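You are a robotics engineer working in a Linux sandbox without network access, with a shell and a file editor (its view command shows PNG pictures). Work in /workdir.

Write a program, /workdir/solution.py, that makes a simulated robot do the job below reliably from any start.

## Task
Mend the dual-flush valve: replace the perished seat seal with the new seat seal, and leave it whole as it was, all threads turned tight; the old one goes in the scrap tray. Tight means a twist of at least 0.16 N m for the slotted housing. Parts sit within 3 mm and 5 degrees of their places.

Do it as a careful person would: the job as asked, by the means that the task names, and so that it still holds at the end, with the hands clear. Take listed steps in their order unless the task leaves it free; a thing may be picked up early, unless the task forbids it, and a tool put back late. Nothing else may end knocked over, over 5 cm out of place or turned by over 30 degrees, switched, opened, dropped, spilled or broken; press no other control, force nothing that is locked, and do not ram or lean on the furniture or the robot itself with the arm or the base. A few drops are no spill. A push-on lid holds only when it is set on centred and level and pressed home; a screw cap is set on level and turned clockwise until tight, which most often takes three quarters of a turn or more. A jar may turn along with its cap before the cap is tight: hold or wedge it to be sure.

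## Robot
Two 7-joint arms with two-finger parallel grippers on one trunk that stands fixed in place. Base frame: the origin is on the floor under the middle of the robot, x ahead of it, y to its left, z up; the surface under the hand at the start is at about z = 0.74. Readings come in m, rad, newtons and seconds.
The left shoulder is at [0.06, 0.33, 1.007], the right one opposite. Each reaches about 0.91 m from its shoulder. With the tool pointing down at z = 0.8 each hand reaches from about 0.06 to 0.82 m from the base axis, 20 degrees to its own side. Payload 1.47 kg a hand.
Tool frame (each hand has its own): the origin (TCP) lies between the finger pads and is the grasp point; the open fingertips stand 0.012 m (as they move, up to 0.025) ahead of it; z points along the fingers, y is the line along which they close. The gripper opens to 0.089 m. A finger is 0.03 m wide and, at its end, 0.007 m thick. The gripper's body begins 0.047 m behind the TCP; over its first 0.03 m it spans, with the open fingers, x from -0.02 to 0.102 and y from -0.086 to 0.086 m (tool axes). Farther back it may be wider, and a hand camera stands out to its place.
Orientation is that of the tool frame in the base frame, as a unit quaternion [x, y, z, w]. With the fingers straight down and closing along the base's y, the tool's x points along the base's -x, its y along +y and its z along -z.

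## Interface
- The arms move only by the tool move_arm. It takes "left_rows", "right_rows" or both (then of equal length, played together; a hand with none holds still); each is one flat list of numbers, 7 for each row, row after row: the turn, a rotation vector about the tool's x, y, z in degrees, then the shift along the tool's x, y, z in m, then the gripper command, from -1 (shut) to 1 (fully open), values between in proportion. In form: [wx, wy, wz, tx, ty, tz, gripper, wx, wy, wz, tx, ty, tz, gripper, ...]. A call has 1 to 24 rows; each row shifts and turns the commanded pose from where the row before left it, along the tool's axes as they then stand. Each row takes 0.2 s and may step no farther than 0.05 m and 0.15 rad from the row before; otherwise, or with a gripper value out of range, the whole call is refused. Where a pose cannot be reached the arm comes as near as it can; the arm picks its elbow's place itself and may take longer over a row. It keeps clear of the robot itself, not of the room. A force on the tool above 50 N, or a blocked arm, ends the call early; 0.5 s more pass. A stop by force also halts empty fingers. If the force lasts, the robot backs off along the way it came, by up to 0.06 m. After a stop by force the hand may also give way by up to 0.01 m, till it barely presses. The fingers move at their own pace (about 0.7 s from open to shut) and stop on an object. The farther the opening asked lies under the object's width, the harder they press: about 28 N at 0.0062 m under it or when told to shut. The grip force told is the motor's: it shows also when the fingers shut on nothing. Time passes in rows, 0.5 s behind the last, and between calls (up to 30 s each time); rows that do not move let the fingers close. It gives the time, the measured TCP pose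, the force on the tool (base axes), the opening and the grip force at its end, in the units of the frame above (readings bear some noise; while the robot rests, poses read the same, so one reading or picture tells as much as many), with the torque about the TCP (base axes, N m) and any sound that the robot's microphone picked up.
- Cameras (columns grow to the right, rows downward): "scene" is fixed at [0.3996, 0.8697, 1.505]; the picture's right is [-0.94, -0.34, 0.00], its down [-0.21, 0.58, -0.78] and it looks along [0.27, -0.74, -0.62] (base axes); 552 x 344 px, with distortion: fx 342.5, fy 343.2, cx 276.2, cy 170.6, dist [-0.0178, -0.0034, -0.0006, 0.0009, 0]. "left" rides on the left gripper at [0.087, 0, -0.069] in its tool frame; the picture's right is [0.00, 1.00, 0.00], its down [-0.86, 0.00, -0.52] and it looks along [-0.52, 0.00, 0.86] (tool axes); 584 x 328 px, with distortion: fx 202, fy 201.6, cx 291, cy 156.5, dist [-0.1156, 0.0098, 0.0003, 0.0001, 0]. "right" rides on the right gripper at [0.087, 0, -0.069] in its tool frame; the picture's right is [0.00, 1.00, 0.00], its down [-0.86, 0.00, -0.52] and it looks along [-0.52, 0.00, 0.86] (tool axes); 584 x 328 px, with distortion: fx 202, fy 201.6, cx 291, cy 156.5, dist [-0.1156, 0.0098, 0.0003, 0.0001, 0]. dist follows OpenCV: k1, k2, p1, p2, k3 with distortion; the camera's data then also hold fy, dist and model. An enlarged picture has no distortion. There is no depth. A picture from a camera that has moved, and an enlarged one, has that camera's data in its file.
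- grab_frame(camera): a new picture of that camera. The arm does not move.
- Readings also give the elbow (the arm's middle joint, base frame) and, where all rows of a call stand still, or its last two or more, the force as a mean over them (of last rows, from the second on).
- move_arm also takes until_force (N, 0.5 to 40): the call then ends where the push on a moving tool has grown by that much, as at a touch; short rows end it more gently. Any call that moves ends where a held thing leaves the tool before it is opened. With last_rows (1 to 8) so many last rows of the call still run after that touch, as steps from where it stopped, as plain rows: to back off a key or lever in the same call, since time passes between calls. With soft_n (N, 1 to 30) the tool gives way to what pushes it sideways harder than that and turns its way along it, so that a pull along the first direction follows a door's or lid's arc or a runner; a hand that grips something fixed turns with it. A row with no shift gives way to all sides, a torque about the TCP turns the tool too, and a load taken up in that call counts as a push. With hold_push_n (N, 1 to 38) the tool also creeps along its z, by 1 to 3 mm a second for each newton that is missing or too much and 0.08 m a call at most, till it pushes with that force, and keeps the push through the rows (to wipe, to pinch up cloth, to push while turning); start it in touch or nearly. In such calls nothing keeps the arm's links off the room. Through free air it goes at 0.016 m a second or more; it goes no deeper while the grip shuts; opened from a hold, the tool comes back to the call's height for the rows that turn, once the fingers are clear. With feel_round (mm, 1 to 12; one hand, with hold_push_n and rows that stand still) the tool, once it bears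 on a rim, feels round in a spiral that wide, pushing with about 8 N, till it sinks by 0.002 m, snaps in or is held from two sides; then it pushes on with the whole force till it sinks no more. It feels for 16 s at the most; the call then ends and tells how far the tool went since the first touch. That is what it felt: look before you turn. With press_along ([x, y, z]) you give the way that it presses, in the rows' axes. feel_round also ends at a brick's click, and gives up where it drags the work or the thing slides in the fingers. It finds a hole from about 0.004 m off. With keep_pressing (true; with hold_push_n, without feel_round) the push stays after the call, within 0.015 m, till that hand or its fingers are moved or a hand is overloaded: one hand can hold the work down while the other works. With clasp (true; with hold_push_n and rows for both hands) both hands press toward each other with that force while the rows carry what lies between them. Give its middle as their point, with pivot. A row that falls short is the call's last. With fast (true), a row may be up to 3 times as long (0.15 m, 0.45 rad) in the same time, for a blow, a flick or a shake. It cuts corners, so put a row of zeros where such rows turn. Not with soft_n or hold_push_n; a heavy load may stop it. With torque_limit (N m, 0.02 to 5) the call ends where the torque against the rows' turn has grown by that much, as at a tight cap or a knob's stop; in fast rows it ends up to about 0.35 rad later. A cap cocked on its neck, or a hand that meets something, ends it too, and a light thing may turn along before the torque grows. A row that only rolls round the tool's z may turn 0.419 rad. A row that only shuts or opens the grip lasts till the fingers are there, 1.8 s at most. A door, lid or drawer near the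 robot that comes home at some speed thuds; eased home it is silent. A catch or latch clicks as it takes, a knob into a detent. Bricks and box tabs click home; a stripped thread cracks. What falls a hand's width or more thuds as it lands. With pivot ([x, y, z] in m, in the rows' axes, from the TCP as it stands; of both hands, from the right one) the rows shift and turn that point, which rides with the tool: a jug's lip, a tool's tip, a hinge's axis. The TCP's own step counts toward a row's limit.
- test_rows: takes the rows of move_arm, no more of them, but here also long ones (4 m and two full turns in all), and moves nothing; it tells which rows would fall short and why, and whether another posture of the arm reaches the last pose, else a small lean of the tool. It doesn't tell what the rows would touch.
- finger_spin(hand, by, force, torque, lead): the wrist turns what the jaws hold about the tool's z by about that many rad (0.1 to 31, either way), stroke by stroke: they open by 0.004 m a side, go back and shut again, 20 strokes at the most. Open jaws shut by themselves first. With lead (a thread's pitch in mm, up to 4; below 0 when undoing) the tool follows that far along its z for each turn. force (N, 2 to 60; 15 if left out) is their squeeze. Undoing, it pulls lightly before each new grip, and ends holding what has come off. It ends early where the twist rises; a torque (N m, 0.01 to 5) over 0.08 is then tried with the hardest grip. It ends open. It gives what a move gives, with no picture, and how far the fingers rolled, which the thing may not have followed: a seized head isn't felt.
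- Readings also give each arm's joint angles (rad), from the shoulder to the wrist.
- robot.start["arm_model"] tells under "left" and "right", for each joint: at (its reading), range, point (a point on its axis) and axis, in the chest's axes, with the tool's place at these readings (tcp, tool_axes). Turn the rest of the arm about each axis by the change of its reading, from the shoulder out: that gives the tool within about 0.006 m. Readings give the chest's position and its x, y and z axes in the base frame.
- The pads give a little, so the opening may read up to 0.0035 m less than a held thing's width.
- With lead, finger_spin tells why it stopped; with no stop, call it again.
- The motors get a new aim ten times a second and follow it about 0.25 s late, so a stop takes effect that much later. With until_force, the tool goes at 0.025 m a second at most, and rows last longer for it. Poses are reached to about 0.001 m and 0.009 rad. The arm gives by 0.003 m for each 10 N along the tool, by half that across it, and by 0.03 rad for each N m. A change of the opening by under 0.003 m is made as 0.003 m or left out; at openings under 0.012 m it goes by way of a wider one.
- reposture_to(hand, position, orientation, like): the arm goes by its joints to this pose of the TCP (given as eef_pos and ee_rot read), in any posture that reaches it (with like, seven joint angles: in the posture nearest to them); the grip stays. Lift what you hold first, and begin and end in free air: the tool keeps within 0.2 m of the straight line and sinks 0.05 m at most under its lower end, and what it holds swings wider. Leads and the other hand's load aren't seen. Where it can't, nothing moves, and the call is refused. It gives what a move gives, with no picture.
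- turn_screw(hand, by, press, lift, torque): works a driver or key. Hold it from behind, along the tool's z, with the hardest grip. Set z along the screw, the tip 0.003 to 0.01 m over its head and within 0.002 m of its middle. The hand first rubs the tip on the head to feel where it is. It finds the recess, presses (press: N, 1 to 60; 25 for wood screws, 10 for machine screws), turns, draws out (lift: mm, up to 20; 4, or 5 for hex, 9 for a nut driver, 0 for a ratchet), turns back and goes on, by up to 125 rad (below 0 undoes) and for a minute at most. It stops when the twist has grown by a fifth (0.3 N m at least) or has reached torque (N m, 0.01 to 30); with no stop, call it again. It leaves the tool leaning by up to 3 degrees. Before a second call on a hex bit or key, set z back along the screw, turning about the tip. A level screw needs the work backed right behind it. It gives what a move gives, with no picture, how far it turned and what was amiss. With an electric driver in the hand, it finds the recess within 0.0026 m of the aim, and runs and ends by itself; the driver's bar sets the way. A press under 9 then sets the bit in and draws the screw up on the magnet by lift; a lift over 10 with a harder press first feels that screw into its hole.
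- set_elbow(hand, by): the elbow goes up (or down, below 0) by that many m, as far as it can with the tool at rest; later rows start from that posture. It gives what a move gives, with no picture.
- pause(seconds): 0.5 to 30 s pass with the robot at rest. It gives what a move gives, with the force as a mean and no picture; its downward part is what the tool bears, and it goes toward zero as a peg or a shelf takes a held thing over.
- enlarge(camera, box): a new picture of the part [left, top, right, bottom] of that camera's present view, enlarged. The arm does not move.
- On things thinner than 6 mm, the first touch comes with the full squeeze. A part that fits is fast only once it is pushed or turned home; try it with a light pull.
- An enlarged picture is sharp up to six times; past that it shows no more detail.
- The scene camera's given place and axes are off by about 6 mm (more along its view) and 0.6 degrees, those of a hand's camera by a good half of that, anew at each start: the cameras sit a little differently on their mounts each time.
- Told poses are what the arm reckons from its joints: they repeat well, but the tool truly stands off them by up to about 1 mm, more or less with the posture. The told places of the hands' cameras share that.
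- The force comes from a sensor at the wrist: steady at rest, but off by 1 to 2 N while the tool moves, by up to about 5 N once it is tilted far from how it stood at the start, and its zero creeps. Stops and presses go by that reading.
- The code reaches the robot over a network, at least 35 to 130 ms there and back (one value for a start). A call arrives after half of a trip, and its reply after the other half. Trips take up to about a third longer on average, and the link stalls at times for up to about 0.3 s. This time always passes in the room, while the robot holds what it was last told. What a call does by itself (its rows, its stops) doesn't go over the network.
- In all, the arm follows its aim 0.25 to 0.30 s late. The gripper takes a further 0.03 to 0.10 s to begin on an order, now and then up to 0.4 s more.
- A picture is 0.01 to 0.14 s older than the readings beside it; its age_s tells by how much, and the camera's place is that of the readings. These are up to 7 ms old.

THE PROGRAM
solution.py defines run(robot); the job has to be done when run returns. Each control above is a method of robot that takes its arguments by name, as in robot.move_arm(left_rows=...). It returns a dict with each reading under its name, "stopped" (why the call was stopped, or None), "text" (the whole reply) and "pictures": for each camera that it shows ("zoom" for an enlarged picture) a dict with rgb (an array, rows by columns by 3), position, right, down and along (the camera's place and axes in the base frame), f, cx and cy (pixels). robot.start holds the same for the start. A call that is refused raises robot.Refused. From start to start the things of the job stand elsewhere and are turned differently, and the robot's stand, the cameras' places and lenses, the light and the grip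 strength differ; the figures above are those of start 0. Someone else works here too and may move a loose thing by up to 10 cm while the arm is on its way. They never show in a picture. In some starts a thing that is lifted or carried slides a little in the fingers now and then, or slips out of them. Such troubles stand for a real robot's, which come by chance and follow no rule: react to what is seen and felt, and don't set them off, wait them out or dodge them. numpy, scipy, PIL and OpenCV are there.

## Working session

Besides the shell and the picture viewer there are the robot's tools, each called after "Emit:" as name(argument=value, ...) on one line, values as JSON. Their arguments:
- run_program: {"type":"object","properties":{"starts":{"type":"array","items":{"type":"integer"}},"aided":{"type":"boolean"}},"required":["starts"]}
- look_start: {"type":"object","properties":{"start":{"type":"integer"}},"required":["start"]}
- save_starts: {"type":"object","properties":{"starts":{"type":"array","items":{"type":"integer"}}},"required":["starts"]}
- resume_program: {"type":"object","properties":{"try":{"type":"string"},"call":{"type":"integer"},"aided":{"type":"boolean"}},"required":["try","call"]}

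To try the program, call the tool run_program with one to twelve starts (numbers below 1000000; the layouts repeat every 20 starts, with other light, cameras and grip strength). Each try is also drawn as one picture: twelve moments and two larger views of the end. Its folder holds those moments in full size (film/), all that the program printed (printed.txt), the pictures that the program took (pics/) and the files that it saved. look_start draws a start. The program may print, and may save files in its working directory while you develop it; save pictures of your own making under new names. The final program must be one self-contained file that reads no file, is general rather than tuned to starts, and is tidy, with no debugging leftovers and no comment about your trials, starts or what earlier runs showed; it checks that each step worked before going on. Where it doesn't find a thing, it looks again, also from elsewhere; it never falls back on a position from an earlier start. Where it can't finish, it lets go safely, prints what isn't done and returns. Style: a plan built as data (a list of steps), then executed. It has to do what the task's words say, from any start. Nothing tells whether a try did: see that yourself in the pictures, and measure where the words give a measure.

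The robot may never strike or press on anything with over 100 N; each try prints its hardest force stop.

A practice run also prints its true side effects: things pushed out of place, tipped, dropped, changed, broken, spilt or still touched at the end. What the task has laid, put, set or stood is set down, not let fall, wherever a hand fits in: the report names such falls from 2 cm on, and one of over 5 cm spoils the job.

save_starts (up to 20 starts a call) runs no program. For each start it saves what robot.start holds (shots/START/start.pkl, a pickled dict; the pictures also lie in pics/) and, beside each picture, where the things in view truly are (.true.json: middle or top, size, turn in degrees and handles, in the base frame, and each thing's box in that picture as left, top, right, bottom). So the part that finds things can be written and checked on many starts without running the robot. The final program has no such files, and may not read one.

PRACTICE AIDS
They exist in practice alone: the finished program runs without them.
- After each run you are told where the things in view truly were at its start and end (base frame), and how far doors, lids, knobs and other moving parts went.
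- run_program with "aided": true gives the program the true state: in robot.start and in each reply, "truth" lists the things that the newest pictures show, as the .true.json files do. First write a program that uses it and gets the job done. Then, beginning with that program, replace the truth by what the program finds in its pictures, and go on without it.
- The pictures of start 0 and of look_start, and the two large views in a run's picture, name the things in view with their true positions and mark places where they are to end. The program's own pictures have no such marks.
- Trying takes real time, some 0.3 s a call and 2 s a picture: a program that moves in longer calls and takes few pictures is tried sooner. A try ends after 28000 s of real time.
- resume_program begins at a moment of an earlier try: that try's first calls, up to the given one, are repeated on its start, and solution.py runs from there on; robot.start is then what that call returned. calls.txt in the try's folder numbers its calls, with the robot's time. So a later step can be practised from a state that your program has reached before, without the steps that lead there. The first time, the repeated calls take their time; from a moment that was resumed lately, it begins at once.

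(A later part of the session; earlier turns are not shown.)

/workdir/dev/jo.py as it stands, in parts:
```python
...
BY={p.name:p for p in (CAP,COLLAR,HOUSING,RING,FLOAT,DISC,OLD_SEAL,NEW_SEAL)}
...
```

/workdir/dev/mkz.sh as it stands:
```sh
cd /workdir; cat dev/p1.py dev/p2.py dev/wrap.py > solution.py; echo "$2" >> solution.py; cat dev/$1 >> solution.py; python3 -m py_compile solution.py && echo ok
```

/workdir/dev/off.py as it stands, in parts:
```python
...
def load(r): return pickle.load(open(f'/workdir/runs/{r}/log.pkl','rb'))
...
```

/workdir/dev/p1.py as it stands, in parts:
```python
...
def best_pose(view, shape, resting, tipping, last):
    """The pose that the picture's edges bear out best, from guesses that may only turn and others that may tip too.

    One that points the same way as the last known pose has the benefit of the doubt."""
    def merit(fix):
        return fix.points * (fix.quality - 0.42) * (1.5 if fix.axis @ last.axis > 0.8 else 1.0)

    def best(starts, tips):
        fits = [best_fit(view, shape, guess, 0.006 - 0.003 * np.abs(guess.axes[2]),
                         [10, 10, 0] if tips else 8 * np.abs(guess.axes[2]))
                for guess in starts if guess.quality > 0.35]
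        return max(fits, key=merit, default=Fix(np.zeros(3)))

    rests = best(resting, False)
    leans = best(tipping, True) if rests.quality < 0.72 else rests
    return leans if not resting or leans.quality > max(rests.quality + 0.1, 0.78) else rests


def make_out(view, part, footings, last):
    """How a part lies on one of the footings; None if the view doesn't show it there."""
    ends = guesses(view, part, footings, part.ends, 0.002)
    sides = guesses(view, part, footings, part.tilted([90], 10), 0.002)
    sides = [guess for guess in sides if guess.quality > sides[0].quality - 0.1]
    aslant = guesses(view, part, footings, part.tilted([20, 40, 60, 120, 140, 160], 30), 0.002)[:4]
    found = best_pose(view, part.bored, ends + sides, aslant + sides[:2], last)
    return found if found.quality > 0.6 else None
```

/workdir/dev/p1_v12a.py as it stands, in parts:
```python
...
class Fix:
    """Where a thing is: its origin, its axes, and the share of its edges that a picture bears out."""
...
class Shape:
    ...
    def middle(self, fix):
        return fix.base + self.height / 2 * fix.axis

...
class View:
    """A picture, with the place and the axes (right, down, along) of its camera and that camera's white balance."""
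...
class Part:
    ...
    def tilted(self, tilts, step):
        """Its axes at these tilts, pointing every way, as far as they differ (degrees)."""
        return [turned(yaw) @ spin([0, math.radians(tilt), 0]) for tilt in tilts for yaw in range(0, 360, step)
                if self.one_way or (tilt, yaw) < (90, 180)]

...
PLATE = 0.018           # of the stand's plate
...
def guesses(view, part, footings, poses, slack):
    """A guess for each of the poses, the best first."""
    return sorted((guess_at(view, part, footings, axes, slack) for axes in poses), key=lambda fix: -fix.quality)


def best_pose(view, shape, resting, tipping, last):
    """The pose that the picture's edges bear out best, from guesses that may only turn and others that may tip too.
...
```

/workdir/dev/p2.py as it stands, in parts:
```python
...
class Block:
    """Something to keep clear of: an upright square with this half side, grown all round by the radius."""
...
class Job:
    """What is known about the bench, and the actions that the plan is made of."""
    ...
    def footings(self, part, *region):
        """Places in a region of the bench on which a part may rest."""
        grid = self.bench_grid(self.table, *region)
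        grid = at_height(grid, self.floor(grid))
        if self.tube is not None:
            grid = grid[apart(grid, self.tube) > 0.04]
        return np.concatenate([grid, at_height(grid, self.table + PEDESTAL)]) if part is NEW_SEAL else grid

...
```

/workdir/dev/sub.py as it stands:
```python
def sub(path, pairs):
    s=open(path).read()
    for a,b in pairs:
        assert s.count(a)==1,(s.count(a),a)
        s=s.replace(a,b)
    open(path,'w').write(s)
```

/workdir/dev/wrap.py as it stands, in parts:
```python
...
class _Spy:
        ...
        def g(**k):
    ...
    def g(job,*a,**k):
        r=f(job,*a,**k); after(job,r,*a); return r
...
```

```bash
cd /workdir; cat > dev/tq.py <<'E'
import sys; sys.path.insert(0,'/workdir/dev')
from jo import *
import time
D=pickle.load(open('/workdir/dev/tp.pkl','rb')); rng=np.random.default_rng(1)
def mk(o):
    j=Job.__new__(Job); j.tube,j.table,pb,pa,tb,ta,bb=o['job']; j.plate=Block(Fix(pb,pa),0.002,j.table+PLATE,0.08); j.tray=Fix(tb,ta); j.board=Fix(bb); return j
res=[]; t0=time.time()
for o in D[int(sys.argv[1])::2]:
    t=o['truth']; part=BY[o['part']]
    if t['tilt']>19 and rng.random()>0.25: continue
    j=mk(o); v=View(o['pic'],o['eye'],o['axes'],o['balance']); c=np.array(t['centre']); size=max(part.shape.radius,part.shape.height/2)
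    foot=j.footings(part,c+rng.normal(0,0.002,3),0.01+0.3*size,0.002)
    last=Fix(c)
    ends=guesses(v,part,foot,part.ends,0.002)
    sides=guesses(v,part,foot,part.tilted([90],10),0.002); sides=[g for g in sides if g.quality>sides[0].quality-0.1]
    asl=guesses(v,part,foot,part.tilted([20,40,60,120,140,160],30),0.002)[:4]
    rests=best_pose(v,part.bored,ends+sides,[],last); leans=best_pose(v,part.bored,[],asl+sides[:2],last); l2=best_pose(v,part.bored,[],ends,last)
    f=lambda x:f"q{x.quality:.2f} tilt{min(x.tilt,180-x.tilt):3.0f} e{np.linalg.norm(part.shape.middle(x)-c)*1e3:3.0f}"
    res.append((t['tilt'],f"{o['tag'][:4]} {part.name[:7]} T{t['tilt']:3.0f} | rests {f(rests)} | leans {f(leans)} | from ends {f(l2)} | {o['r']} {o['t']}"))
for r in sorted(res): print(r[1])
print(time.time()-t0)
E
(python3 dev/tq.py 0 > /tmp/a0 &  python3 dev/tq.py 1 > /tmp/a1; wait); cat /tmp/a0 /tmp/a1 | sort -t T -k2 -n | cut -c1-130
```

```text
170.02173829078674
189.3242313861847
exam ballast T  0 | rests q0.90 tilt  0 e  3 | leans q0.90 tilt  7 e 10 | from ends q0.91 tilt  2 e  3 | 063_start1058 473.4
exam ballast T  0 | rests q0.92 tilt  0 e  1 | leans q0.89 tilt  8 e  9 | from ends q0.92 tilt  3 e  1 | 063_start1013 446.6
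exam half-fl T  0 | rests q0.96 tilt  0 e  2 | leans q0.56 tilt  9 e 12 | from ends q0.96 tilt  1 e  2 | 063_start1058 425.6
exam half-fl T  0 | rests q0.97 tilt  0 e  2 | leans q0.56 tilt 63 e 10 | from ends q0.96 tilt  1 e  2 | 062_start12 413.2
exam lift di T  0 | rests q0.83 tilt  0 e  2 | leans q0.75 tilt 13 e 11 | from ends q0.83 tilt  1 e  2 | 062_start12 362.3
exam new sea T  0 | rests q0.73 tilt  0 e 14 | leans q0.91 tilt  1 e  3 | from ends q0.78 tilt  3 e 14 | 066_start201 394.6
exam new sea T  0 | rests q0.78 tilt  0 e 10 | leans q0.85 tilt  3 e  9 | from ends q0.81 tilt  3 e 11 | 066_start202 927.7
exam new sea T  0 | rests q0.79 tilt  0 e  9 | leans q0.79 tilt  1 e  7 | from ends q0.78 tilt  3 e 11 | 066_start206 658.3
exam new sea T  0 | rests q0.84 tilt  0 e  2 | leans q0.79 tilt  3 e  9 | from ends q0.84 tilt  0 e  2 | 066_start206 154.3
exam new sea T  0 | rests q0.84 tilt  0 e  2 | leans q0.81 tilt  4 e 10 | from ends q0.84 tilt  0 e  2 | 066_start206 401.9
exam new sea T  0 | rests q0.85 tilt  0 e  1 | leans q0.83 tilt  4 e  9 | from ends q0.84 tilt  0 e  1 | 066_start208 490.2
exam new sea T  0 | rests q0.85 tilt  0 e  2 | leans q0.85 tilt  2 e  8 | from ends q0.85 tilt  0 e  2 | 066_start208 193.7
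exam new sea T  0 | rests q0.86 tilt  0 e  6 | leans q0.91 tilt  1 e  1 | from ends q0.88 tilt  2 e  7 | 067_start201 617.5
exam new sea T  0 | rests q0.87 tilt  0 e  1 | leans q0.87 tilt  3 e  9 | from ends q0.87 tilt  0 e  1 | 066_start201 614.2
exam new sea T  0 | rests q0.92 tilt  0 e  1 | leans q0.92 tilt  2 e  3 | from ends q0.92 tilt  1 e  1 | 062_start1045 335.8
exam new sea T  0 | rests q0.92 tilt  0 e  2 | leans q0.92 tilt  2 e  3 | from ends q0.92 tilt  1 e  2 | 063_start1012 380.8
exam stop co T  0 | rests q0.96 tilt  0 e  2 | leans q0.94 tilt  4 e  5 | from ends q0.95 tilt  1 e  3 | 062_start154 624.1
exam top cap T  0 | rests q0.91 tilt  0 e  1 | leans q0.92 tilt 11 e  7 | from ends q0.91 tilt  2 e  1 | 062_start1024 736.4
exam top cap T  0 | rests q0.95 tilt  0 e  2 | leans q0.92 tilt 11 e  7 | from ends q0.96 tilt  2 e  2 | 063_start1012 721.3
meas ballast T  0 | rests q0.81 tilt  0 e  3 | leans q0.38 tilt 24 e 12 | from ends q0.75 tilt  1 e  1 | 062_start1084 199.8
meas half-fl T  0 | rests q0.60 tilt  0 e  2 | leans q0.35 tilt 26 e  8 | from ends q0.61 tilt  1 e  2 | 063_start1075 401.2
meas half-fl T  0 | rests q0.61 tilt  0 e  1 | leans q0.24 tilt 90 e  7 | from ends q0.72 tilt  3 e  2 | 062_start12 237.3
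meas half-fl T  0 | rests q0.62 tilt  0 e  3 | leans q0.36 tilt 88 e  6 | from ends q0.78 tilt  1 e  3 | 063_start1006 217.3
meas half-fl T  0 | rests q0.64 tilt  0 e  1 | leans q0.40 tilt 17 e 13 | from ends q0.78 tilt  4 e  2 | 065_start211 430.7
meas half-fl T  0 | rests q0.65 tilt  0 e  1 | leans q0.28 tilt 89 e  5 | from ends q0.65 tilt  0 e  1 | 062_start1045 445.4
meas half-fl T  0 | rests q0.67 tilt  0 e  1 | leans q0.38 tilt 27 e  5 | from ends q0.78 tilt  3 e  2 | 062_start1024 493.5
meas half-fl T  0 | rests q0.68 tilt  0 e  1 | leans q0.45 tilt 18 e 12 | from ends q0.68 tilt  0 e  1 | 065_start211 228.4
meas half-fl T  0 | rests q0.75 tilt  0 e  1 | leans q0.36 tilt 13 e  3 | from ends q0.75 tilt  1 e  1 | 065_start202 417.5
meas lift di T  0 | rests q0.69 tilt  0 e  1 | leans q0.31 tilt 18 e 15 | from ends q0.82 tilt  1 e  1 | 062_start18 383.3
meas lift di T  0 | rests q0.70 tilt  0 e  2 | leans q0.46 tilt  9 e 13 | from ends q0.77 tilt  1 e  2 | 063_start1075 354.6
meas lift di T  0 | rests q0.78 tilt  0 e  1 | leans q0.41 tilt 12 e 16 | from ends q0.77 tilt  1 e  1 | 062_start1024 440.8
meas new sea T  0 | rests q0.58 tilt  0 e  3 | leans q0.48 tilt  6 e  2 | from ends q0.62 tilt  3 e  9 | 067_start207 85.7
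meas new sea T  0 | rests q0.59 tilt  0 e  2 | leans q0.40 tilt 18 e  0 | from ends q0.68 tilt  2 e  7 | 066_start201 465.6
meas new sea T  0 | rests q0.64 tilt  0 e  1 | leans q0.50 tilt 39 e 20 | from ends q0.68 tilt  0 e  1 | 062_start1047 342.5
meas new sea T  0 | rests q0.68 tilt  0 e  1 | leans q0.36 tilt 10 e  9 | from ends q0.64 tilt  1 e  1 | 063_start1012 389.5
meas new sea T  0 | rests q0.70 tilt  0 e  1 | leans q0.21 tilt 88 e 26 | from ends q0.66 tilt  1 e  0 | 067_start206 663.1
meas new sea T  0 | rests q0.74 tilt  0 e  1 | leans q0.32 tilt 84 e 27 | from ends q0.72 tilt  1 e  1 | 067_start208 438.0
meas new sea T  0 | rests q0.75 tilt  0 e  1 | leans q0.58 tilt 18 e 18 | from ends q0.66 tilt  1 e  1 | 066_start206 687.3
meas new sea T  0 | rests q0.80 tilt  0 e  2 | leans q0.24 tilt 61 e 27 | from ends q0.78 tilt  1 e  1 | 067_start207 634.2
meas slotted T  0 | rests q0.78 tilt  0 e  0 | leans q0.34 tilt 88 e 45 | from ends q0.77 tilt  1 e  1 | 062_start12 163.4
meas slotted T  0 | rests q0.82 tilt  0 e  1 | leans q0.38 tilt 17 e 18 | from ends q0.82 tilt  1 e  1 | 065_start211 527.8
meas slotted T  0 | rests q0.84 tilt  0 e  2 | leans q0.38 tilt 18 e 23 | from ends q0.85 tilt  1 e  2 | 065_start202 587.1
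meas slotted T  0 | rests q0.87 tilt  0 e  1 | leans q0.37 tilt 89 e 41 | from ends q0.83 tilt  1 e  2 | 063_start1083 160.9
meas slotted T  0 | rests q0.89 tilt  0 e  2 | leans q0.85 tilt  1 e  2 | from ends q0.88 tilt  0 e  2 | 063_start1006 512.9
meas slotted T  0 | rests q0.92 tilt  0 e  1 | leans q0.37 tilt 88 e 44 | from ends q0.92 tilt  1 e  1 | 062_start18 170.7
meas stop co T  0 | rests q0.74 tilt  0 e  0 | leans q0.37 tilt 16 e  9 | from ends q0.82 tilt  1 e  0 | 062_start1024 125.2
meas stop co T  0 | rests q0.74 tilt  0 e  0 | leans q0.65 tilt  5 e  2 | from ends q0.79 tilt  1 e  0 | 062_start1024 96.4
meas stop co T  0 | rests q0.77 tilt  0 e  1 | leans q0.50 tilt  7 e  3 | from ends q0.84 tilt  2 e  1 | 063_start1012 85.3
meas stop co T  0 | rests q0.79 tilt  0 e  2 | leans q0.37 tilt 14 e  3 | from ends q0.78 tilt  2 e  2 | 065_start202 70.0
meas stop co T  0 | rests q0.80 tilt  0 e  2 | leans q0.60 tilt  6 e  3 | from ends q0.82 tilt  2 e  2 | 063_start1006 72.9
meas stop co T  0 | rests q0.81 tilt  0 e  2 | leans q0.38 tilt 14 e  2 | from ends q0.79 tilt  0 e  1 | 062_start1045 649.2
meas top cap T  0 | rests q0.89 tilt  0 e  2 | leans q0.63 tilt 15 e 11 | from ends q0.93 tilt  2 e  1 | 065_start205 42.1
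meas top cap T  0 | rests q0.92 tilt  0 e  1 | leans q0.62 tilt 14 e 11 | from ends q0.96 tilt  1 e  1 | 063_start1058 42.1
meas top cap T  0 | rests q0.96 tilt  0 e  1 | leans q0.63 tilt 13 e 10 | from ends q0.93 tilt  2 e  1 | 065_start205 645.0
meas top cap T  0 | rests q0.96 tilt  0 e  1 | leans q0.69 tilt  5 e  1 | from ends q0.98 tilt  2 e  0 | 062_start1084 654.0
meas top cap T  0 | rests q0.98 tilt  0 e  1 | leans q0.50 tilt 15 e 12 | from ends q1.00 tilt  1 e  0 | 062_start1047 51.2
meas top cap T  0 | rests q0.98 tilt  0 e  1 | leans q0.62 tilt  9 e 11 | from ends q0.96 tilt  1 e  1 | 063_start1012 42.9
meas top cap T  0 | rests q0.98 tilt  0 e  1 | leans q0.63 tilt 15 e 13 | from ends q1.00 tilt  1 e  1 | 062_start1083 75.8
meas top cap T  0 | rests q0.98 tilt  0 e  1 | leans q0.64 tilt  8 e  9 | from ends q1.00 tilt  1 e  1 | 062_start18 45.7
meas top cap T  0 | rests q1.00 tilt  0 e  1 | leans q0.95 tilt  2 e  3 | from ends q1.00 tilt  1 e  1 | 065_start211 43.5
exam new sea T  9 | rests q0.60 tilt  0 e  3 | leans q0.75 tilt 12 e 12 | from ends q0.96 tilt 10 e  3 | 067_start207 536.0
exam new sea T  9 | rests q0.64 tilt  0 e 14 | leans q0.82 tilt  9 e  4 | from ends q0.78 tilt  8 e 14 | 067_start206 742.2
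exam new sea T  9 | rests q0.66 tilt  0 e  4 | leans q0.74 tilt 12 e 12 | from ends q0.85 tilt 10 e  3 | 067_start207 516.3
exam new sea T  9 | rests q0.66 tilt  0 e  4 | leans q0.84 tilt 11 e 13 | from ends q0.93 tilt  9 e  2 | 067_start207 521.2
meas new sea T  9 | rests q0.21 tilt 90 e 29 | leans q0.42 tilt 20 e 16 | from ends q0.65 tilt  9 e  1 | 067_start207 597.3
meas new sea T  9 | rests q0.24 tilt 90 e 25 | leans q0.68 tilt 10 e  1 | from ends q0.58 tilt  5 e  7 | 067_start206 751.0
exam new sea T 10 | rests q0.72 tilt  0 e  5 | leans q0.84 tilt 11 e  5 | from ends q0.95 tilt  9 e  4 | 067_start208 406.0
exam new sea T 11 | rests q0.67 tilt  0 e  3 | leans q0.83 tilt 13 e  9 | from ends q0.93 tilt 11 e  1 | 067_start202 510.6
exam new sea T 11 | rests q0.72 tilt  0 e  6 | leans q0.91 tilt 12 e  3 | from ends q0.95 tilt 10 e  5 | 067_start206 516.5
meas new sea T 11 | rests q0.23 tilt 90 e 24 | leans q0.59 tilt 15 e 16 | from ends q0.58 tilt  7 e  6 | 067_start202 524.1
meas new sea T 11 | rests q0.30 tilt 90 e 22 | leans q0.65 tilt 11 e  1 | from ends q0.67 tilt 11 e  1 | 067_start206 525.4
exam new sea T 12 | rests q0.59 tilt  0 e 13 | leans q0.84 tilt 12 e  3 | from ends q0.79 tilt 10 e 13 | 067_start206 230.2
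exam new sea T 12 | rests q0.60 tilt  0 e  5 | leans q0.85 tilt 13 e  3 | from ends q0.84 tilt 12 e  5 | 067_start206 565.3
exam new sea T 12 | rests q0.63 tilt  0 e  9 | leans q0.91 tilt 12 e  2 | from ends q0.91 tilt 11 e  8 | 067_start206 570.5
exam new sea T 12 | rests q0.64 tilt  0 e 12 | leans q0.90 tilt 12 e  3 | from ends q0.76 tilt 12 e 12 | 067_start205 715.5
exam new sea T 12 | rests q0.65 tilt  0 e  5 | leans q0.97 tilt 12 e  5 | from ends q0.97 tilt 11 e  4 | 066_start205 49.4
exam new sea T 12 | rests q0.67 tilt  0 e  5 | leans q0.87 tilt 12 e  3 | from ends q0.85 tilt  9 e  6 | 066_start205 299.0
exam new sea T 12 | rests q0.68 tilt  0 e  5 | leans q0.86 tilt 12 e  3 | from ends q0.81 tilt 10 e  6 | 066_start205 332.4
exam new sea T 12 | rests q0.71 tilt  0 e  7 | leans q0.77 tilt 13 e 16 | from ends q0.84 tilt 10 e  7 | 066_start206 292.4
meas new sea T 12 | rests q0.25 tilt 90 e 25 | leans q0.44 tilt 17 e  6 | from ends q0.36 tilt  4 e  8 | 067_start205 724.4
meas new sea T 12 | rests q0.37 tilt  0 e  3 | leans q0.55 tilt 12 e  4 | from ends q0.45 tilt  3 e  3 | 066_start205 341.0
meas new sea T 12 | rests q0.38 tilt  0 e  4 | leans q0.78 tilt 13 e  1 | from ends q0.48 tilt  2 e  3 | 066_start206 301.8
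exam new sea T 13 | rests q0.51 tilt  0 e 13 | leans q0.77 tilt 12 e  9 | from ends q0.76 tilt 11 e 13 | 067_start202 297.6
exam new sea T 13 | rests q0.53 tilt  0 e 13 | leans q0.78 tilt 13 e  9 | from ends q0.79 tilt 11 e 12 | 067_start202 335.6
exam new sea T 13 | rests q0.54 tilt  0 e 13 | leans q0.77 tilt 11 e  9 | from ends q0.76 tilt 11 e 13 | 067_start202 326.4
exam new sea T 13 | rests q0.55 tilt  0 e 13 | leans q0.77 tilt 12 e  9 | from ends q0.76 tilt 11 e 13 | 067_start202 297.6
exam new sea T 13 | rests q0.55 tilt  0 e 13 | leans q0.79 tilt 14 e  9 | from ends q0.76 tilt 12 e 12 | 067_start202 423.1
exam new sea T 13 | rests q0.56 tilt  0 e 13 | leans q0.79 tilt 13 e  9 | from ends q0.78 tilt 12 e 12 | 067_start202 314.6
exam new sea T 13 | rests q0.58 tilt 90 e 25 | leans q0.79 tilt 11 e  8 | from ends q0.77 tilt 11 e 12 | 067_start202 406.0
exam new sea T 13 | rests q0.58 tilt 90 e 26 | leans q0.78 tilt 14 e  9 | from ends q0.76 tilt 11 e 12 | 067_start202 406.0
exam new sea T 13 | rests q0.59 tilt  0 e 15 | leans q0.85 tilt 13 e 11 | from ends q0.84 tilt 11 e 15 | 067_start202 412.3
exam new sea T 13 | rests q0.60 tilt  0 e  3 | leans q0.87 tilt 14 e 10 | from ends q0.93 tilt 12 e  1 | 067_start202 448.8
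exam new sea T 13 | rests q0.60 tilt  0 e  5 | leans q0.81 tilt 14 e  4 | from ends q0.78 tilt 13 e  5 | 066_start206 453.3
exam new sea T 13 | rests q0.61 tilt  0 e  1 | leans q0.75 tilt 15 e  8 | from ends q0.92 tilt 12 e  0 | 067_start202 351.5
exam new sea T 13 | rests q0.61 tilt  0 e  3 | leans q0.82 tilt 14 e 10 | from ends q0.91 tilt 12 e  2 | 067_start202 274.9
exam new sea T 13 | rests q0.62 tilt  0 e  6 | leans q0.94 tilt 12 e  3 | from ends q0.93 tilt 12 e  5 | 067_start208 374.2
exam new sea T 13 | rests q0.64 tilt  0 e  2 | leans q0.79 tilt 14 e  9 | from ends q0.89 tilt 12 e  1 | 067_start207 206.9
exam new sea T 13 | rests q0.66 tilt  0 e  5 | leans q0.76 tilt 22 e  4 | from ends q0.82 tilt 10 e  6 | 066_start206 345.9
exam new sea T 13 | rests q0.67 tilt  0 e  5 | leans q0.90 tilt 13 e  3 | from ends q0.84 tilt 11 e  5 | 067_start202 87.3
exam new sea T 13 | rests q0.67 tilt  0 e  6 | leans q0.88 tilt 14 e  3 | from ends q0.93 tilt 11 e  5 | 067_start206 155.0
exam new sea T 13 | rests q0.68 tilt  0 e  5 | leans q0.83 tilt 11 e  2 | from ends q0.82 tilt 10 e  5 | 067_start205 691.4
exam new sea T 13 | rests q0.72 tilt  0 e  5 | leans q0.85 tilt 13 e  3 | from ends q0.85 tilt 10 e  6 | 066_start205 738.9
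exam new sea T 13 | rests q0.73 tilt  0 e  5 | leans q0.90 tilt 14 e  3 | from ends q0.89 tilt 10 e  6 | 066_start205 800.3
exam new sea T 13 | rests q0.74 tilt  0 e  5 | leans q0.86 tilt 13 e  3 | from ends q0.84 tilt 10 e  6 | 066_start205 755.8
exam new sea T 13 | rests q0.74 tilt  0 e  5 | leans q0.89 tilt 14 e  3 | from ends q0.89 tilt 10 e  6 | 066_start205 783.5
meas new sea T 13 | rests q0.17 tilt 90 e 17 | leans q0.77 tilt 13 e  1 | from ends q0.54 tilt 10 e  2 | 066_start206 462.4
meas new sea T 13 | rests q0.22 tilt 90 e 21 | leans q0.68 tilt 14 e  1 | from ends q0.66 tilt 13 e  1 | 066_start206 354.8
meas new sea T 13 | rests q0.23 tilt 90 e 21 | leans q0.69 tilt 13 e  1 | from ends q0.58 tilt  8 e  8 | 067_start206 164.3
meas new sea T 13 | rests q0.27 tilt 90 e 25 | leans q0.69 tilt 13 e  1 | from ends q0.56 tilt 10 e  1 | 067_start207 216.7
meas new sea T 13 | rests q0.30 tilt 90 e 22 | leans q0.76 tilt 14 e  1 | from ends q0.36 tilt  2 e  7 | 066_start205 809.8
meas new sea T 13 | rests q0.30 tilt 90 e 23 | leans q0.73 tilt 14 e  0 | from ends q0.38 tilt  3 e  4 | 066_start205 747.9
meas new sea T 13 | rests q0.32 tilt 90 e 23 | leans q0.58 tilt 16 e  1 | from ends q0.46 tilt  4 e  6 | 066_start205 764.8
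meas new sea T 13 | rests q0.37 tilt  0 e  4 | leans q0.74 tilt 14 e  1 | from ends q0.58 tilt  2 e  5 | 066_start205 792.5
meas new sea T 13 | rests q0.44 tilt  0 e  5 | leans q0.56 tilt 13 e 13 | from ends q0.84 tilt 12 e  1 | 067_start202 398.5
exam new sea T 14 | rests q0.53 tilt  0 e 13 | leans q0.82 tilt 11 e  3 | from ends q0.79 tilt 11 e 12 | 067_start206 435.0
exam new sea T 14 | rests q0.59 tilt  0 e  8 | leans q0.91 tilt 13 e  3 | from ends q0.88 tilt 13 e  6 | 066_start201 131.9
exam new sea T 14 | rests q0.60 tilt  0 e  7 | leans q0.90 tilt 14 e  3 | from ends q0.86 tilt 13 e  5 | 066_start205 148.8
exam new sea T 14 | rests q0.60 tilt 90 e 21 | leans q0.93 tilt 14 e  4 | from ends q0.91 tilt 13 e  7 | 067_start201 592.6
exam new sea T 14 | rests q0.61 tilt  0 e  8 | leans q0.91 tilt 14 e  3 | from ends q0.94 tilt 12 e  6 | 067_start201 416.9
exam new sea T 14 | rests q0.61 tilt  0 e 11 | leans q0.92 tilt 13 e  2 | from ends q0.93 tilt 10 e 11 | 066_start208 320.8
exam new sea T 14 | rests q0.62 tilt  0 e  6 | leans q0.95 tilt 14 e  2 | from ends q0.93 tilt 13 e  4 | 067_start202 207.6
< truncated lines 124-149 >
...24 | leans q0.73 tilt 15 e  1 | from ends q0.34 tilt  3 e  4 | 066_start205 412.6
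meas new sea T 14 | rests q0.21 tilt 90 e 25 | leans q0.70 tilt 14 e  1 | from ends q0.36 tilt  1 e  9 | 067_start208 117.2
meas new sea T 14 | rests q0.23 tilt 90 e 34 | leans q0.71 tilt 13 e  1 | from ends q0.35 tilt  3 e 24 | 066_start208 621.0
meas new sea T 14 | rests q0.25 tilt 90 e 19 | leans q0.69 tilt 13 e  1 | from ends q0.35 tilt  4 e  7 | 067_start206 444.9
meas new sea T 14 | rests q0.25 tilt 90 e 21 | leans q0.67 tilt 14 e  1 | from ends q0.64 tilt  9 e  9 | 067_start201 371.1
meas new sea T 14 | rests q0.25 tilt 90 e 22 | leans q0.66 tilt 13 e  1 | from ends q0.57 tilt 10 e 17 | 066_start205 157.3
meas new sea T 14 | rests q0.26 tilt 90 e 24 | leans q0.61 tilt 13 e  1 | from ends q0.55 tilt 11 e  2 | 066_start205 280.8
meas new sea T 14 | rests q0.30 tilt 90 e 21 | leans q0.76 tilt 14 e  2 | from ends q0.66 tilt 12 e  2 | 067_start208 168.2
meas new sea T 14 | rests q0.30 tilt 90 e 23 | leans q0.76 tilt 14 e  2 | from ends q0.42 tilt  9 e  7 | 066_start208 359.6
meas new sea T 14 | rests q0.31 tilt 90 e 23 | leans q0.70 tilt 15 e  0 | from ends q0.62 tilt 11 e  0 | 066_start205 1104.8
meas new sea T 14 | rests q0.32 tilt 90 e 20 | leans q0.64 tilt 15 e  2 | from ends q0.24 tilt  2 e  8 | 066_start208 329.5
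meas new sea T 14 | rests q0.32 tilt 90 e 25 | leans q0.69 tilt 15 e  2 | from ends q0.59 tilt 13 e  2 | 066_start207 152.6
meas new sea T 14 | rests q0.33 tilt 90 e 23 | leans q0.71 tilt 14 e  1 | from ends q0.38 tilt  4 e 26 | 066_start208 406.5
meas new sea T 14 | rests q0.33 tilt 90 e 34 | leans q0.70 tilt 14 e  2 | from ends q0.41 tilt  8 e  3 | 066_start201 140.4
meas new sea T 14 | rests q0.35 tilt  0 e  5 | leans q0.73 tilt 15 e  1 | from ends q0.41 tilt  4 e  4 | 066_start205 994.2
meas new sea T 14 | rests q0.37 tilt  0 e  5 | leans q0.69 tilt 15 e  1 | from ends q0.42 tilt  2 e  4 | 067_start205 97.4
meas new sea T 14 | rests q0.37 tilt 90 e 23 | leans q0.66 tilt 14 e  2 | from ends q0.44 tilt  1 e  4 | 067_start207 369.7
meas new sea T 14 | rests q0.38 tilt 90 e 13 | leans q0.77 tilt 15 e  1 | from ends q0.50 tilt  9 e  5 | 066_start208 437.7
meas new sea T 14 | rests q0.39 tilt  0 e  3 | leans q0.69 tilt 15 e  1 | from ends q0.40 tilt  4 e  4 | 067_start205 161.7
meas new sea T 14 | rests q0.39 tilt  0 e  4 | leans q0.52 tilt 17 e  1 | from ends q0.53 tilt  7 e  7 | 066_start205 395.8
meas new sea T 14 | rests q0.39 tilt  0 e  5 | leans q0.73 tilt 15 e  0 | from ends q0.43 tilt  1 e  3 | 066_start208 652.9
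meas new sea T 14 | rests q0.41 tilt  0 e  5 | leans q0.75 tilt 15 e  0 | from ends q0.47 tilt  4 e  5 | 067_start205 114.8
meas new sea T 14 | rests q0.46 tilt  0 e  3 | leans q0.69 tilt 15 e  1 | from ends q0.40 tilt  1 e  4 | 067_start205 144.7
exam new sea T 15 | rests q0.55 tilt  0 e  6 | leans q0.88 tilt 15 e  4 | from ends q0.80 tilt 14 e  5 | 066_start201 524.5
exam new sea T 15 | rests q0.57 tilt  0 e  6 | leans q0.84 tilt 15 e  4 | from ends q0.80 tilt 13 e  7 | 066_start206 596.6
exam new sea T 15 | rests q0.61 tilt  0 e  8 | leans q0.91 tilt 16 e  4 | from ends q0.87 tilt 14 e  6 | 066_start205 172.0
exam new sea T 15 | rests q0.67 tilt  0 e  4 | leans q0.84 tilt 13 e  6 | from ends q0.87 tilt 15 e  2 | 066_start205 869.1
exam new sea T 15 | rests q0.69 tilt  0 e  4 | leans q0.90 tilt 19 e  7 | from ends q0.87 tilt 15 e  3 | 066_start205 869.1
exam new sea T 15 | rests q0.70 tilt  0 e  1 | leans q0.85 tilt 14 e  4 | from ends q0.85 tilt 13 e  3 | 066_start205 904.5
exam new sea T 15 | rests q0.73 tilt  0 e  4 | leans q0.85 tilt 19 e 13 | from ends q0.84 tilt 14 e  2 | 066_start205 856.5
exam new sea T 15 | rests q0.74 tilt  0 e  3 | leans q1.00 tilt 26 e  6 | from ends q0.89 tilt 15 e  2 | 066_start205 846.1
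exam new sea T 15 | rests q0.74 tilt  0 e  4 | leans q1.00 tilt 28 e  8 | from ends q0.89 tilt 15 e  2 | 066_start205 828.2
meas new sea T 15 | rests q0.26 tilt 90 e 36 | leans q0.74 tilt 15 e  1 | from ends q0.39 tilt 11 e  6 | 066_start201 535.9
meas new sea T 15 | rests q0.35 tilt 90 e 23 | leans q0.68 tilt 16 e  1 | from ends q0.36 tilt  2 e 11 | 066_start206 608.4
meas new sea T 15 | rests q0.38 tilt  0 e  4 | leans q0.71 tilt 16 e  1 | from ends q0.45 tilt  3 e  4 | 066_start205 837.4
meas new sea T 15 | rests q0.39 tilt  0 e  5 | leans q0.71 tilt 16 e  1 | from ends q0.37 tilt  4 e  4 | 066_start205 933.0
exam new sea T 16 | rests q0.52 tilt  0 e  6 | leans q0.89 tilt 16 e  3 | from ends q0.88 tilt 14 e  5 | 066_start205 455.9
exam new sea T 16 | rests q0.53 tilt  0 e  7 | leans q0.72 tilt 16 e 17 | from ends q0.78 tilt 13 e  7 | 067_start206 411.1
exam new sea T 16 | rests q0.54 tilt  0 e  8 | leans q0.83 tilt 14 e  5 | from ends q0.79 tilt 13 e  8 | 067_start206 342.6
exam new sea T 16 | rests q0.55 tilt  0 e  7 | leans q0.88 tilt 16 e  4 | from ends q0.83 tilt 14 e  6 | 066_start207 343.2
exam new sea T 16 | rests q0.55 tilt  0 e  7 | leans q0.92 tilt 14 e  4 | from ends q0.89 tilt 14 e  6 | 066_start202 674.9
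exam new sea T 16 | rests q0.55 tilt  0 e  8 | leans q0.81 tilt 16 e  6 | from ends q0.80 tilt 13 e  9 | 067_start206 303.5
exam new sea T 16 | rests q0.56 tilt  0 e  6 | leans q0.91 tilt 16 e  3 | from ends q0.86 tilt 14 e  5 | 067_start207 180.1
exam new sea T 16 | rests q0.56 tilt  0 e  7 | leans q0.85 tilt 15 e  4 | from ends q0.84 tilt 14 e  6 | 066_start207 74.5
exam new sea T 16 | rests q0.56 tilt  0 e  7 | leans q0.89 tilt 15 e  4 | from ends q0.86 tilt 14 e  7 | 066_start202 648.8
exam new sea T 16 | rests q0.56 tilt  0 e  8 | leans q0.91 tilt 16 e  3 | from ends q0.91 tilt 14 e  6 | 066_start202 704.6
exam new sea T 16 | rests q0.56 tilt  0 e  8 | leans q0.95 tilt 15 e  4 | from ends q0.84 tilt 15 e  6 | 066_start206 500.6
exam new sea T 16 | rests q0.56 tilt  0 e 11 | leans q0.91 tilt 16 e  4 | from ends q0.94 tilt 13 e 11 | 067_start206 370.3
exam new sea T 16 | rests q0.57 tilt  0 e  6 | leans q0.82 tilt 13 e  4 | from ends q0.80 tilt 13 e  7 | 067_start206 204.7
exam new sea T 16 | rests q0.58 tilt  0 e  7 | leans q0.85 tilt 16 e  4 | from ends q0.81 tilt 15 e  6 | 067_start208 84.7
exam new sea T 16 | rests q0.58 tilt  0 e  7 | leans q0.91 tilt 15 e  4 | from ends q0.85 tilt 14 e  5 | 066_start201 678.7
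exam new sea T 16 | rests q0.58 tilt  0 e  8 | leans q0.92 tilt 16 e  3 | from ends q0.93 tilt 13 e  6 | 066_start202 621.0
exam new sea T 16 | rests q0.59 tilt  0 e  5 | leans q0.91 tilt 15 e  3 | from ends q0.90 tilt 14 e  5 | 067_start201 335.7
exam new sea T 16 | rests q0.59 tilt  0 e  7 | leans q0.90 tilt 16 e  3 | from ends q0.88 tilt 15 e  5 | 067_start207 156.8
exam new sea T 16 | rests q0.59 tilt  0 e  7 | leans q0.91 tilt 15 e  4 | from ends q0.89 tilt 14 e  6 | 066_start202 587.1
exam new sea T 16 | rests q0.60 tilt  0 e  8 | leans q0.92 tilt 15 e  2 | from ends q0.82 tilt 15 e  6 | 066_start208 81.2
exam new sea T 16 | rests q0.61 tilt  0 e  5 | leans q0.89 tilt 16 e  5 | from ends q0.92 tilt 14 e  4 | 067_start206 130.3
exam new sea T 16 | rests q0.62 tilt  0 e 12 | leans q0.95 tilt 15 e  3 | from ends q0.95 tilt 13 e 11 | 066_start206 524.8
exam new sea T 16 | rests q0.63 tilt  0 e  8 | leans q0.95 tilt 15 e  3 | from ends q0.89 tilt 15 e  7 | 066_start206 545.2
exam new sea T 16 | rests q0.65 tilt  0 e  6 | leans q0.90 tilt 16 e  3 | from ends q0.93 tilt 13 e  5 | 066_start202 729.3
exam new sea T 16 | rests q0.79 tilt 90 e 13 | leans q0.88 tilt 15 e  6 | from ends q0.85 tilt 14 e 10 | 067_start206 309.6
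meas new sea T 16 | rests q0.18 tilt 90 e 20 | leans q0.64 tilt 16 e  1 | from ends q0.37 tilt  5 e  6 | 066_start201 700.1
meas new sea T 16 | rests q0.18 tilt 90 e 22 | leans q0.67 tilt 15 e  1 | from ends q0.35 tilt  9 e  8 | 066_start206 534.4
meas new sea T 16 | rests q0.23 tilt 90 e 36 | leans q0.66 tilt 16 e  1 | from ends q0.51 tilt 11 e 16 | 067_start206 402.8
meas new sea T 16 | rests q0.25 tilt 90 e 22 | leans q0.65 tilt 16 e  1 | from ends q0.28 tilt  2 e  5 | 066_start205 464.6
meas new sea T 16 | rests q0.27 tilt 90 e 26 | leans q0.65 tilt 16 e  1 | from ends q0.66 tilt 13 e  7 | 066_start202 658.3
meas new sea T 16 | rests q0.28 tilt 90 e 22 | leans q0.77 tilt 16 e  1 | from ends q0.27 tilt  7 e  6 | 066_start202 739.2
meas new sea T 16 | rests q0.29 tilt 90 e 12 | leans q0.69 tilt 16 e  1 | from ends q0.34 tilt  2 e 12 | 066_start206 555.1
meas new sea T 16 | rests q0.32 tilt 90 e 24 | leans q0.65 tilt 15 e  0 | from ends q0.58 tilt  9 e 15 | 066_start206 509.7
meas new sea T 16 | rests q0.33 tilt 90 e 17 | leans q0.72 tilt 15 e  0 | from ends q0.42 tilt  9 e  6 | 066_start208 89.9
meas new sea T 16 | rests q0.36 tilt 90 e 22 | leans q0.68 tilt 15 e  1 | from ends q0.56 tilt 11 e 17 | 066_start202 602.5
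meas new sea T 16 | rests q0.40 tilt 90 e 11 | leans q0.70 tilt 15 e  2 | from ends q0.39 tilt  3 e  4 | 066_start207 358.2
meas new sea T 16 | rests q0.41 tilt 90 e 13 | leans q0.66 tilt 18 e  1 | from ends q0.40 tilt  2 e  6 | 066_start207 89.9
exam new sea T 17 | rests q0.58 tilt  0 e 14 | leans q0.95 tilt 16 e  6 | from ends q0.96 tilt 14 e 15 | 066_start205 71.5
meas new sea T 17 | rests q0.37 tilt 90 e 29 | leans q0.72 tilt 17 e  2 | from ends q0.31 tilt  5 e  4 | 066_start205 80.0
exam new sea T 18 | rests q0.51 tilt  0 e  5 | leans q0.88 tilt 18 e  4 | from ends q0.94 tilt 16 e  5 | 066_start207 591.7
exam new sea T 18 | rests q0.53 tilt  0 e  5 | leans q0.86 tilt 18 e  4 | from ends q0.92 tilt 16 e  5 | 066_start207 699.4
exam new sea T 18 | rests q0.54 tilt  0 e  5 | leans q0.85 tilt 18 e  5 | from ends q0.93 tilt 16 e  4 | 067_start208 284.0
exam new sea T 18 | rests q0.55 tilt  0 e  4 | leans q0.90 tilt 18 e  4 | from ends q0.94 tilt 16 e  4 | 066_start207 497.9
exam new sea T 18 | rests q0.55 tilt  0 e  8 | leans q0.86 tilt 18 e  5 | from ends q0.97 tilt 16 e  7 | 067_start207 259.3
exam new sea T 18 | rests q0.59 tilt  0 e  6 | leans q0.93 tilt 18 e  4 | from ends q0.96 tilt 16 e  5 | 066_start207 472.7
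exam new sea T 18 | rests q0.60 tilt  0 e  6 | leans q0.91 tilt 18 e  4 | from ends q0.96 tilt 16 e  5 | 067_start208 488.3
exam new sea T 18 | rests q0.61 tilt  0 e  8 | leans q0.96 tilt 18 e  2 | from ends q0.96 tilt 16 e  9 | 066_start208 157.4
meas new sea T 18 | rests q0.17 tilt 90 e 31 | leans q0.75 tilt 17 e  1 | from ends q0.27 tilt  2 e  7 | 066_start207 506.6
meas new sea T 18 | rests q0.21 tilt 90 e 34 | leans q0.78 tilt 17 e  0 | from ends q0.40 tilt  6 e  9 | 066_start208 166.0
meas new sea T 18 | rests q0.26 tilt 90 e 21 | leans q0.84 tilt 19 e  1 | from ends q0.31 tilt  3 e  7 | 066_start207 707.9
meas new sea T 18 | rests q0.31 tilt  0 e  6 | leans q0.78 tilt 18 e  1 | from ends q0.49 tilt 12 e  9 | 066_start207 600.7
exam new sea T 19 | rests q0.59 tilt  0 e  4 | leans q0.82 tilt 19 e  1 | from ends q0.80 tilt 16 e  4 | 067_start201 494.0
meas new sea T 19 | rests q0.35 tilt  0 e  1 | leans q0.70 tilt 18 e  1 | from ends q0.34 tilt  4 e  2 | 067_start201 518.9
exam new sea T 20 | rests q0.62 tilt  0 e  4 | leans q0.82 tilt 15 e 12 | from ends q0.85 tilt 16 e  4 | 067_start208 218.4
exam new sea T 21 | rests q0.57 tilt  0 e  2 | leans q0.94 tilt 21 e  1 | from ends q0.92 tilt 19 e  1 | 067_start206 463.6
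exam new sea T 22 | rests q0.62 tilt  0 e  3 | leans q1.00 tilt 27 e  3 | from ends q0.89 tilt 17 e  2 | 066_start205 712.2
exam new sea T 23 | rests q0.57 tilt  0 e  1 | leans q0.91 tilt 20 e  2 | from ends q0.87 tilt 19 e  2 | 066_start201 639.8
exam new sea T 23 | rests q0.63 tilt 90 e 26 | leans q1.00 tilt 22 e  2 | from ends q0.74 tilt 12 e  4 | 067_start208 455.6
exam new sea T 24 | rests q0.51 tilt  0 e  3 | leans q0.92 tilt 22 e  4 | from ends q0.92 tilt 21 e  2 | 066_start207 169.6
exam new sea T 24 | rests q0.56 tilt  0 e  5 | leans q0.90 tilt 26 e  3 | from ends q0.87 tilt 21 e  3 | 066_start208 218.8
exam new sea T 24 | rests q0.63 tilt  0 e  2 | leans q0.85 tilt 19 e  9 | from ends q0.90 tilt 18 e  2 | 067_start202 58.2
meas new sea T 24 | rests q0.28 tilt 90 e 21 | leans q0.59 tilt 24 e  1 | from ends q0.34 tilt  4 e  1 | 066_start202 970.4
meas new sea T 24 | rests q0.34 tilt  0 e  2 | leans q0.84 tilt 25 e  1 | from ends q0.39 tilt  1 e  1 | 066_start201 588.0
exam new sea T 25 | rests q0.50 tilt 90 e  7 | leans q0.97 tilt 23 e  8 | from ends q0.95 tilt 23 e  1 | 067_start205 206.7
exam new sea T 25 | rests q0.58 tilt  0 e  2 | leans q0.99 tilt 24 e  5 | from ends q0.67 tilt  8 e  3 | 066_start208 455.1
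exam new sea T 25 | rests q0.61 tilt 90 e 17 | leans q0.97 tilt 24 e  3 | from ends q0.68 tilt 14 e  3 | 066_start201 759.6
exam new sea T 25 | rests q0.65 tilt 90 e 11 | leans q0.97 tilt 24 e  3 | from ends q0.97 tilt 24 e  2 | 067_start205 388.7
exam new sea T 25 | rests q0.67 tilt  0 e  2 | leans q1.00 tilt 25 e  3 | from ends q0.90 tilt 17 e  2 | 066_start207 384.5
meas new sea T 25 | rests q0.26 tilt 90 e 23 | leans q0.83 tilt 26 e  1 | from ends q0.39 tilt  6 e  4 | 066_start208 463.7
meas new sea T 25 | rests q0.47 tilt  0 e  1 | leans q0.61 tilt 18 e  2 | from ends q0.65 tilt  5 e  2 | 066_start201 76.2
meas new sea T 25 | rests q0.57 tilt  0 e  2 | leans q0.94 tilt 23 e  2 | from ends q0.62 tilt  5 e  2 | 067_start201 146.8
exam new sea T 26 | rests q0.51 tilt  0 e  1 | leans q0.95 tilt 25 e  2 | from ends q0.96 tilt 24 e  1 | 066_start208 59.1
exam new sea T 26 | rests q0.51 tilt 90 e 22 | leans q0.87 tilt 26 e  8 | from ends q0.96 tilt 21 e 12 | 067_start205 438.9
exam new sea T 26 | rests q0.52 tilt  0 e  1 | leans q0.85 tilt 24 e  4 | from ends q0.86 tilt 21 e  2 | 066_start207 117.4
exam new sea T 26 | rests q0.52 tilt  0 e  3 | leans q0.93 tilt 25 e  3 | from ends q0.95 tilt 23 e  2 | 067_start205 669.0
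exam new sea T 26 | rests q0.59 tilt  0 e  1 | leans q0.92 tilt 23 e  3 | from ends q0.90 tilt 20 e  2 | 067_start206 274.0
exam new sea T 26 | rests q0.59 tilt  0 e  1 | leans q1.00 tilt 25 e  2 | from ends q0.57 tilt  2 e  1 | 066_start208 134.0
exam new sea T 26 | rests q0.60 tilt  0 e  2 | leans q1.00 tilt 29 e  3 | from ends q0.88 tilt 20 e  1 | 067_start201 215.4
exam new sea T 26 | rests q0.60 tilt 90 e 26 | leans q0.95 tilt 26 e  5 | from ends q0.91 tilt 20 e 22 | 066_start202 117.6
exam new sea T 26 | rests q0.62 tilt  0 e  3 | leans q1.00 tilt 28 e  3 | from ends q0.98 tilt 19 e  2 | 067_start205 54.9
exam new sea T 26 | rests q0.68 tilt  0 e  2 | leans q1.00 tilt 29 e  4 | from ends q0.90 tilt 17 e  2 | 067_start207 438.2
exam new sea T 26 | rests q0.73 tilt 90 e 11 | leans q0.99 tilt 24 e 10 | from ends q0.56 tilt  3 e  5 | 067_start205 565.7
meas new sea T 26 | rests q0.36 tilt 90 e 18 | leans q0.91 tilt 27 e  1 | from ends q0.41 tilt  3 e  2 | 066_start206 226.2
meas new sea T 26 | rests q0.37 tilt  0 e  4 | leans q0.76 tilt 27 e  0 | from ends q0.47 tilt  4 e  1 | 066_start205 1018.6
meas new sea T 26 | rests q0.37 tilt 90 e 25 | leans q0.68 tilt 25 e  1 | from ends q0.38 tilt  2 e  3 | 067_start205 612.0
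```

```bash
cd /workdir; cat > /tmp/ed.py <<'E'
import sys; sys.path.insert(0,'dev')
from sub import sub
sub('dev/p1.py',[
('if rests.quality < 0.72 else rests','if rests.quality < 0.78 else rests'),
('ends + sides, aslant + sides[:2], last)','ends + sides, aslant + sides[:2] + ends[:1], last)'),
])
E
python3 /tmp/ed.py; sh dev/mkz.sh z4.py "_N=8"
```

```text
ok
```

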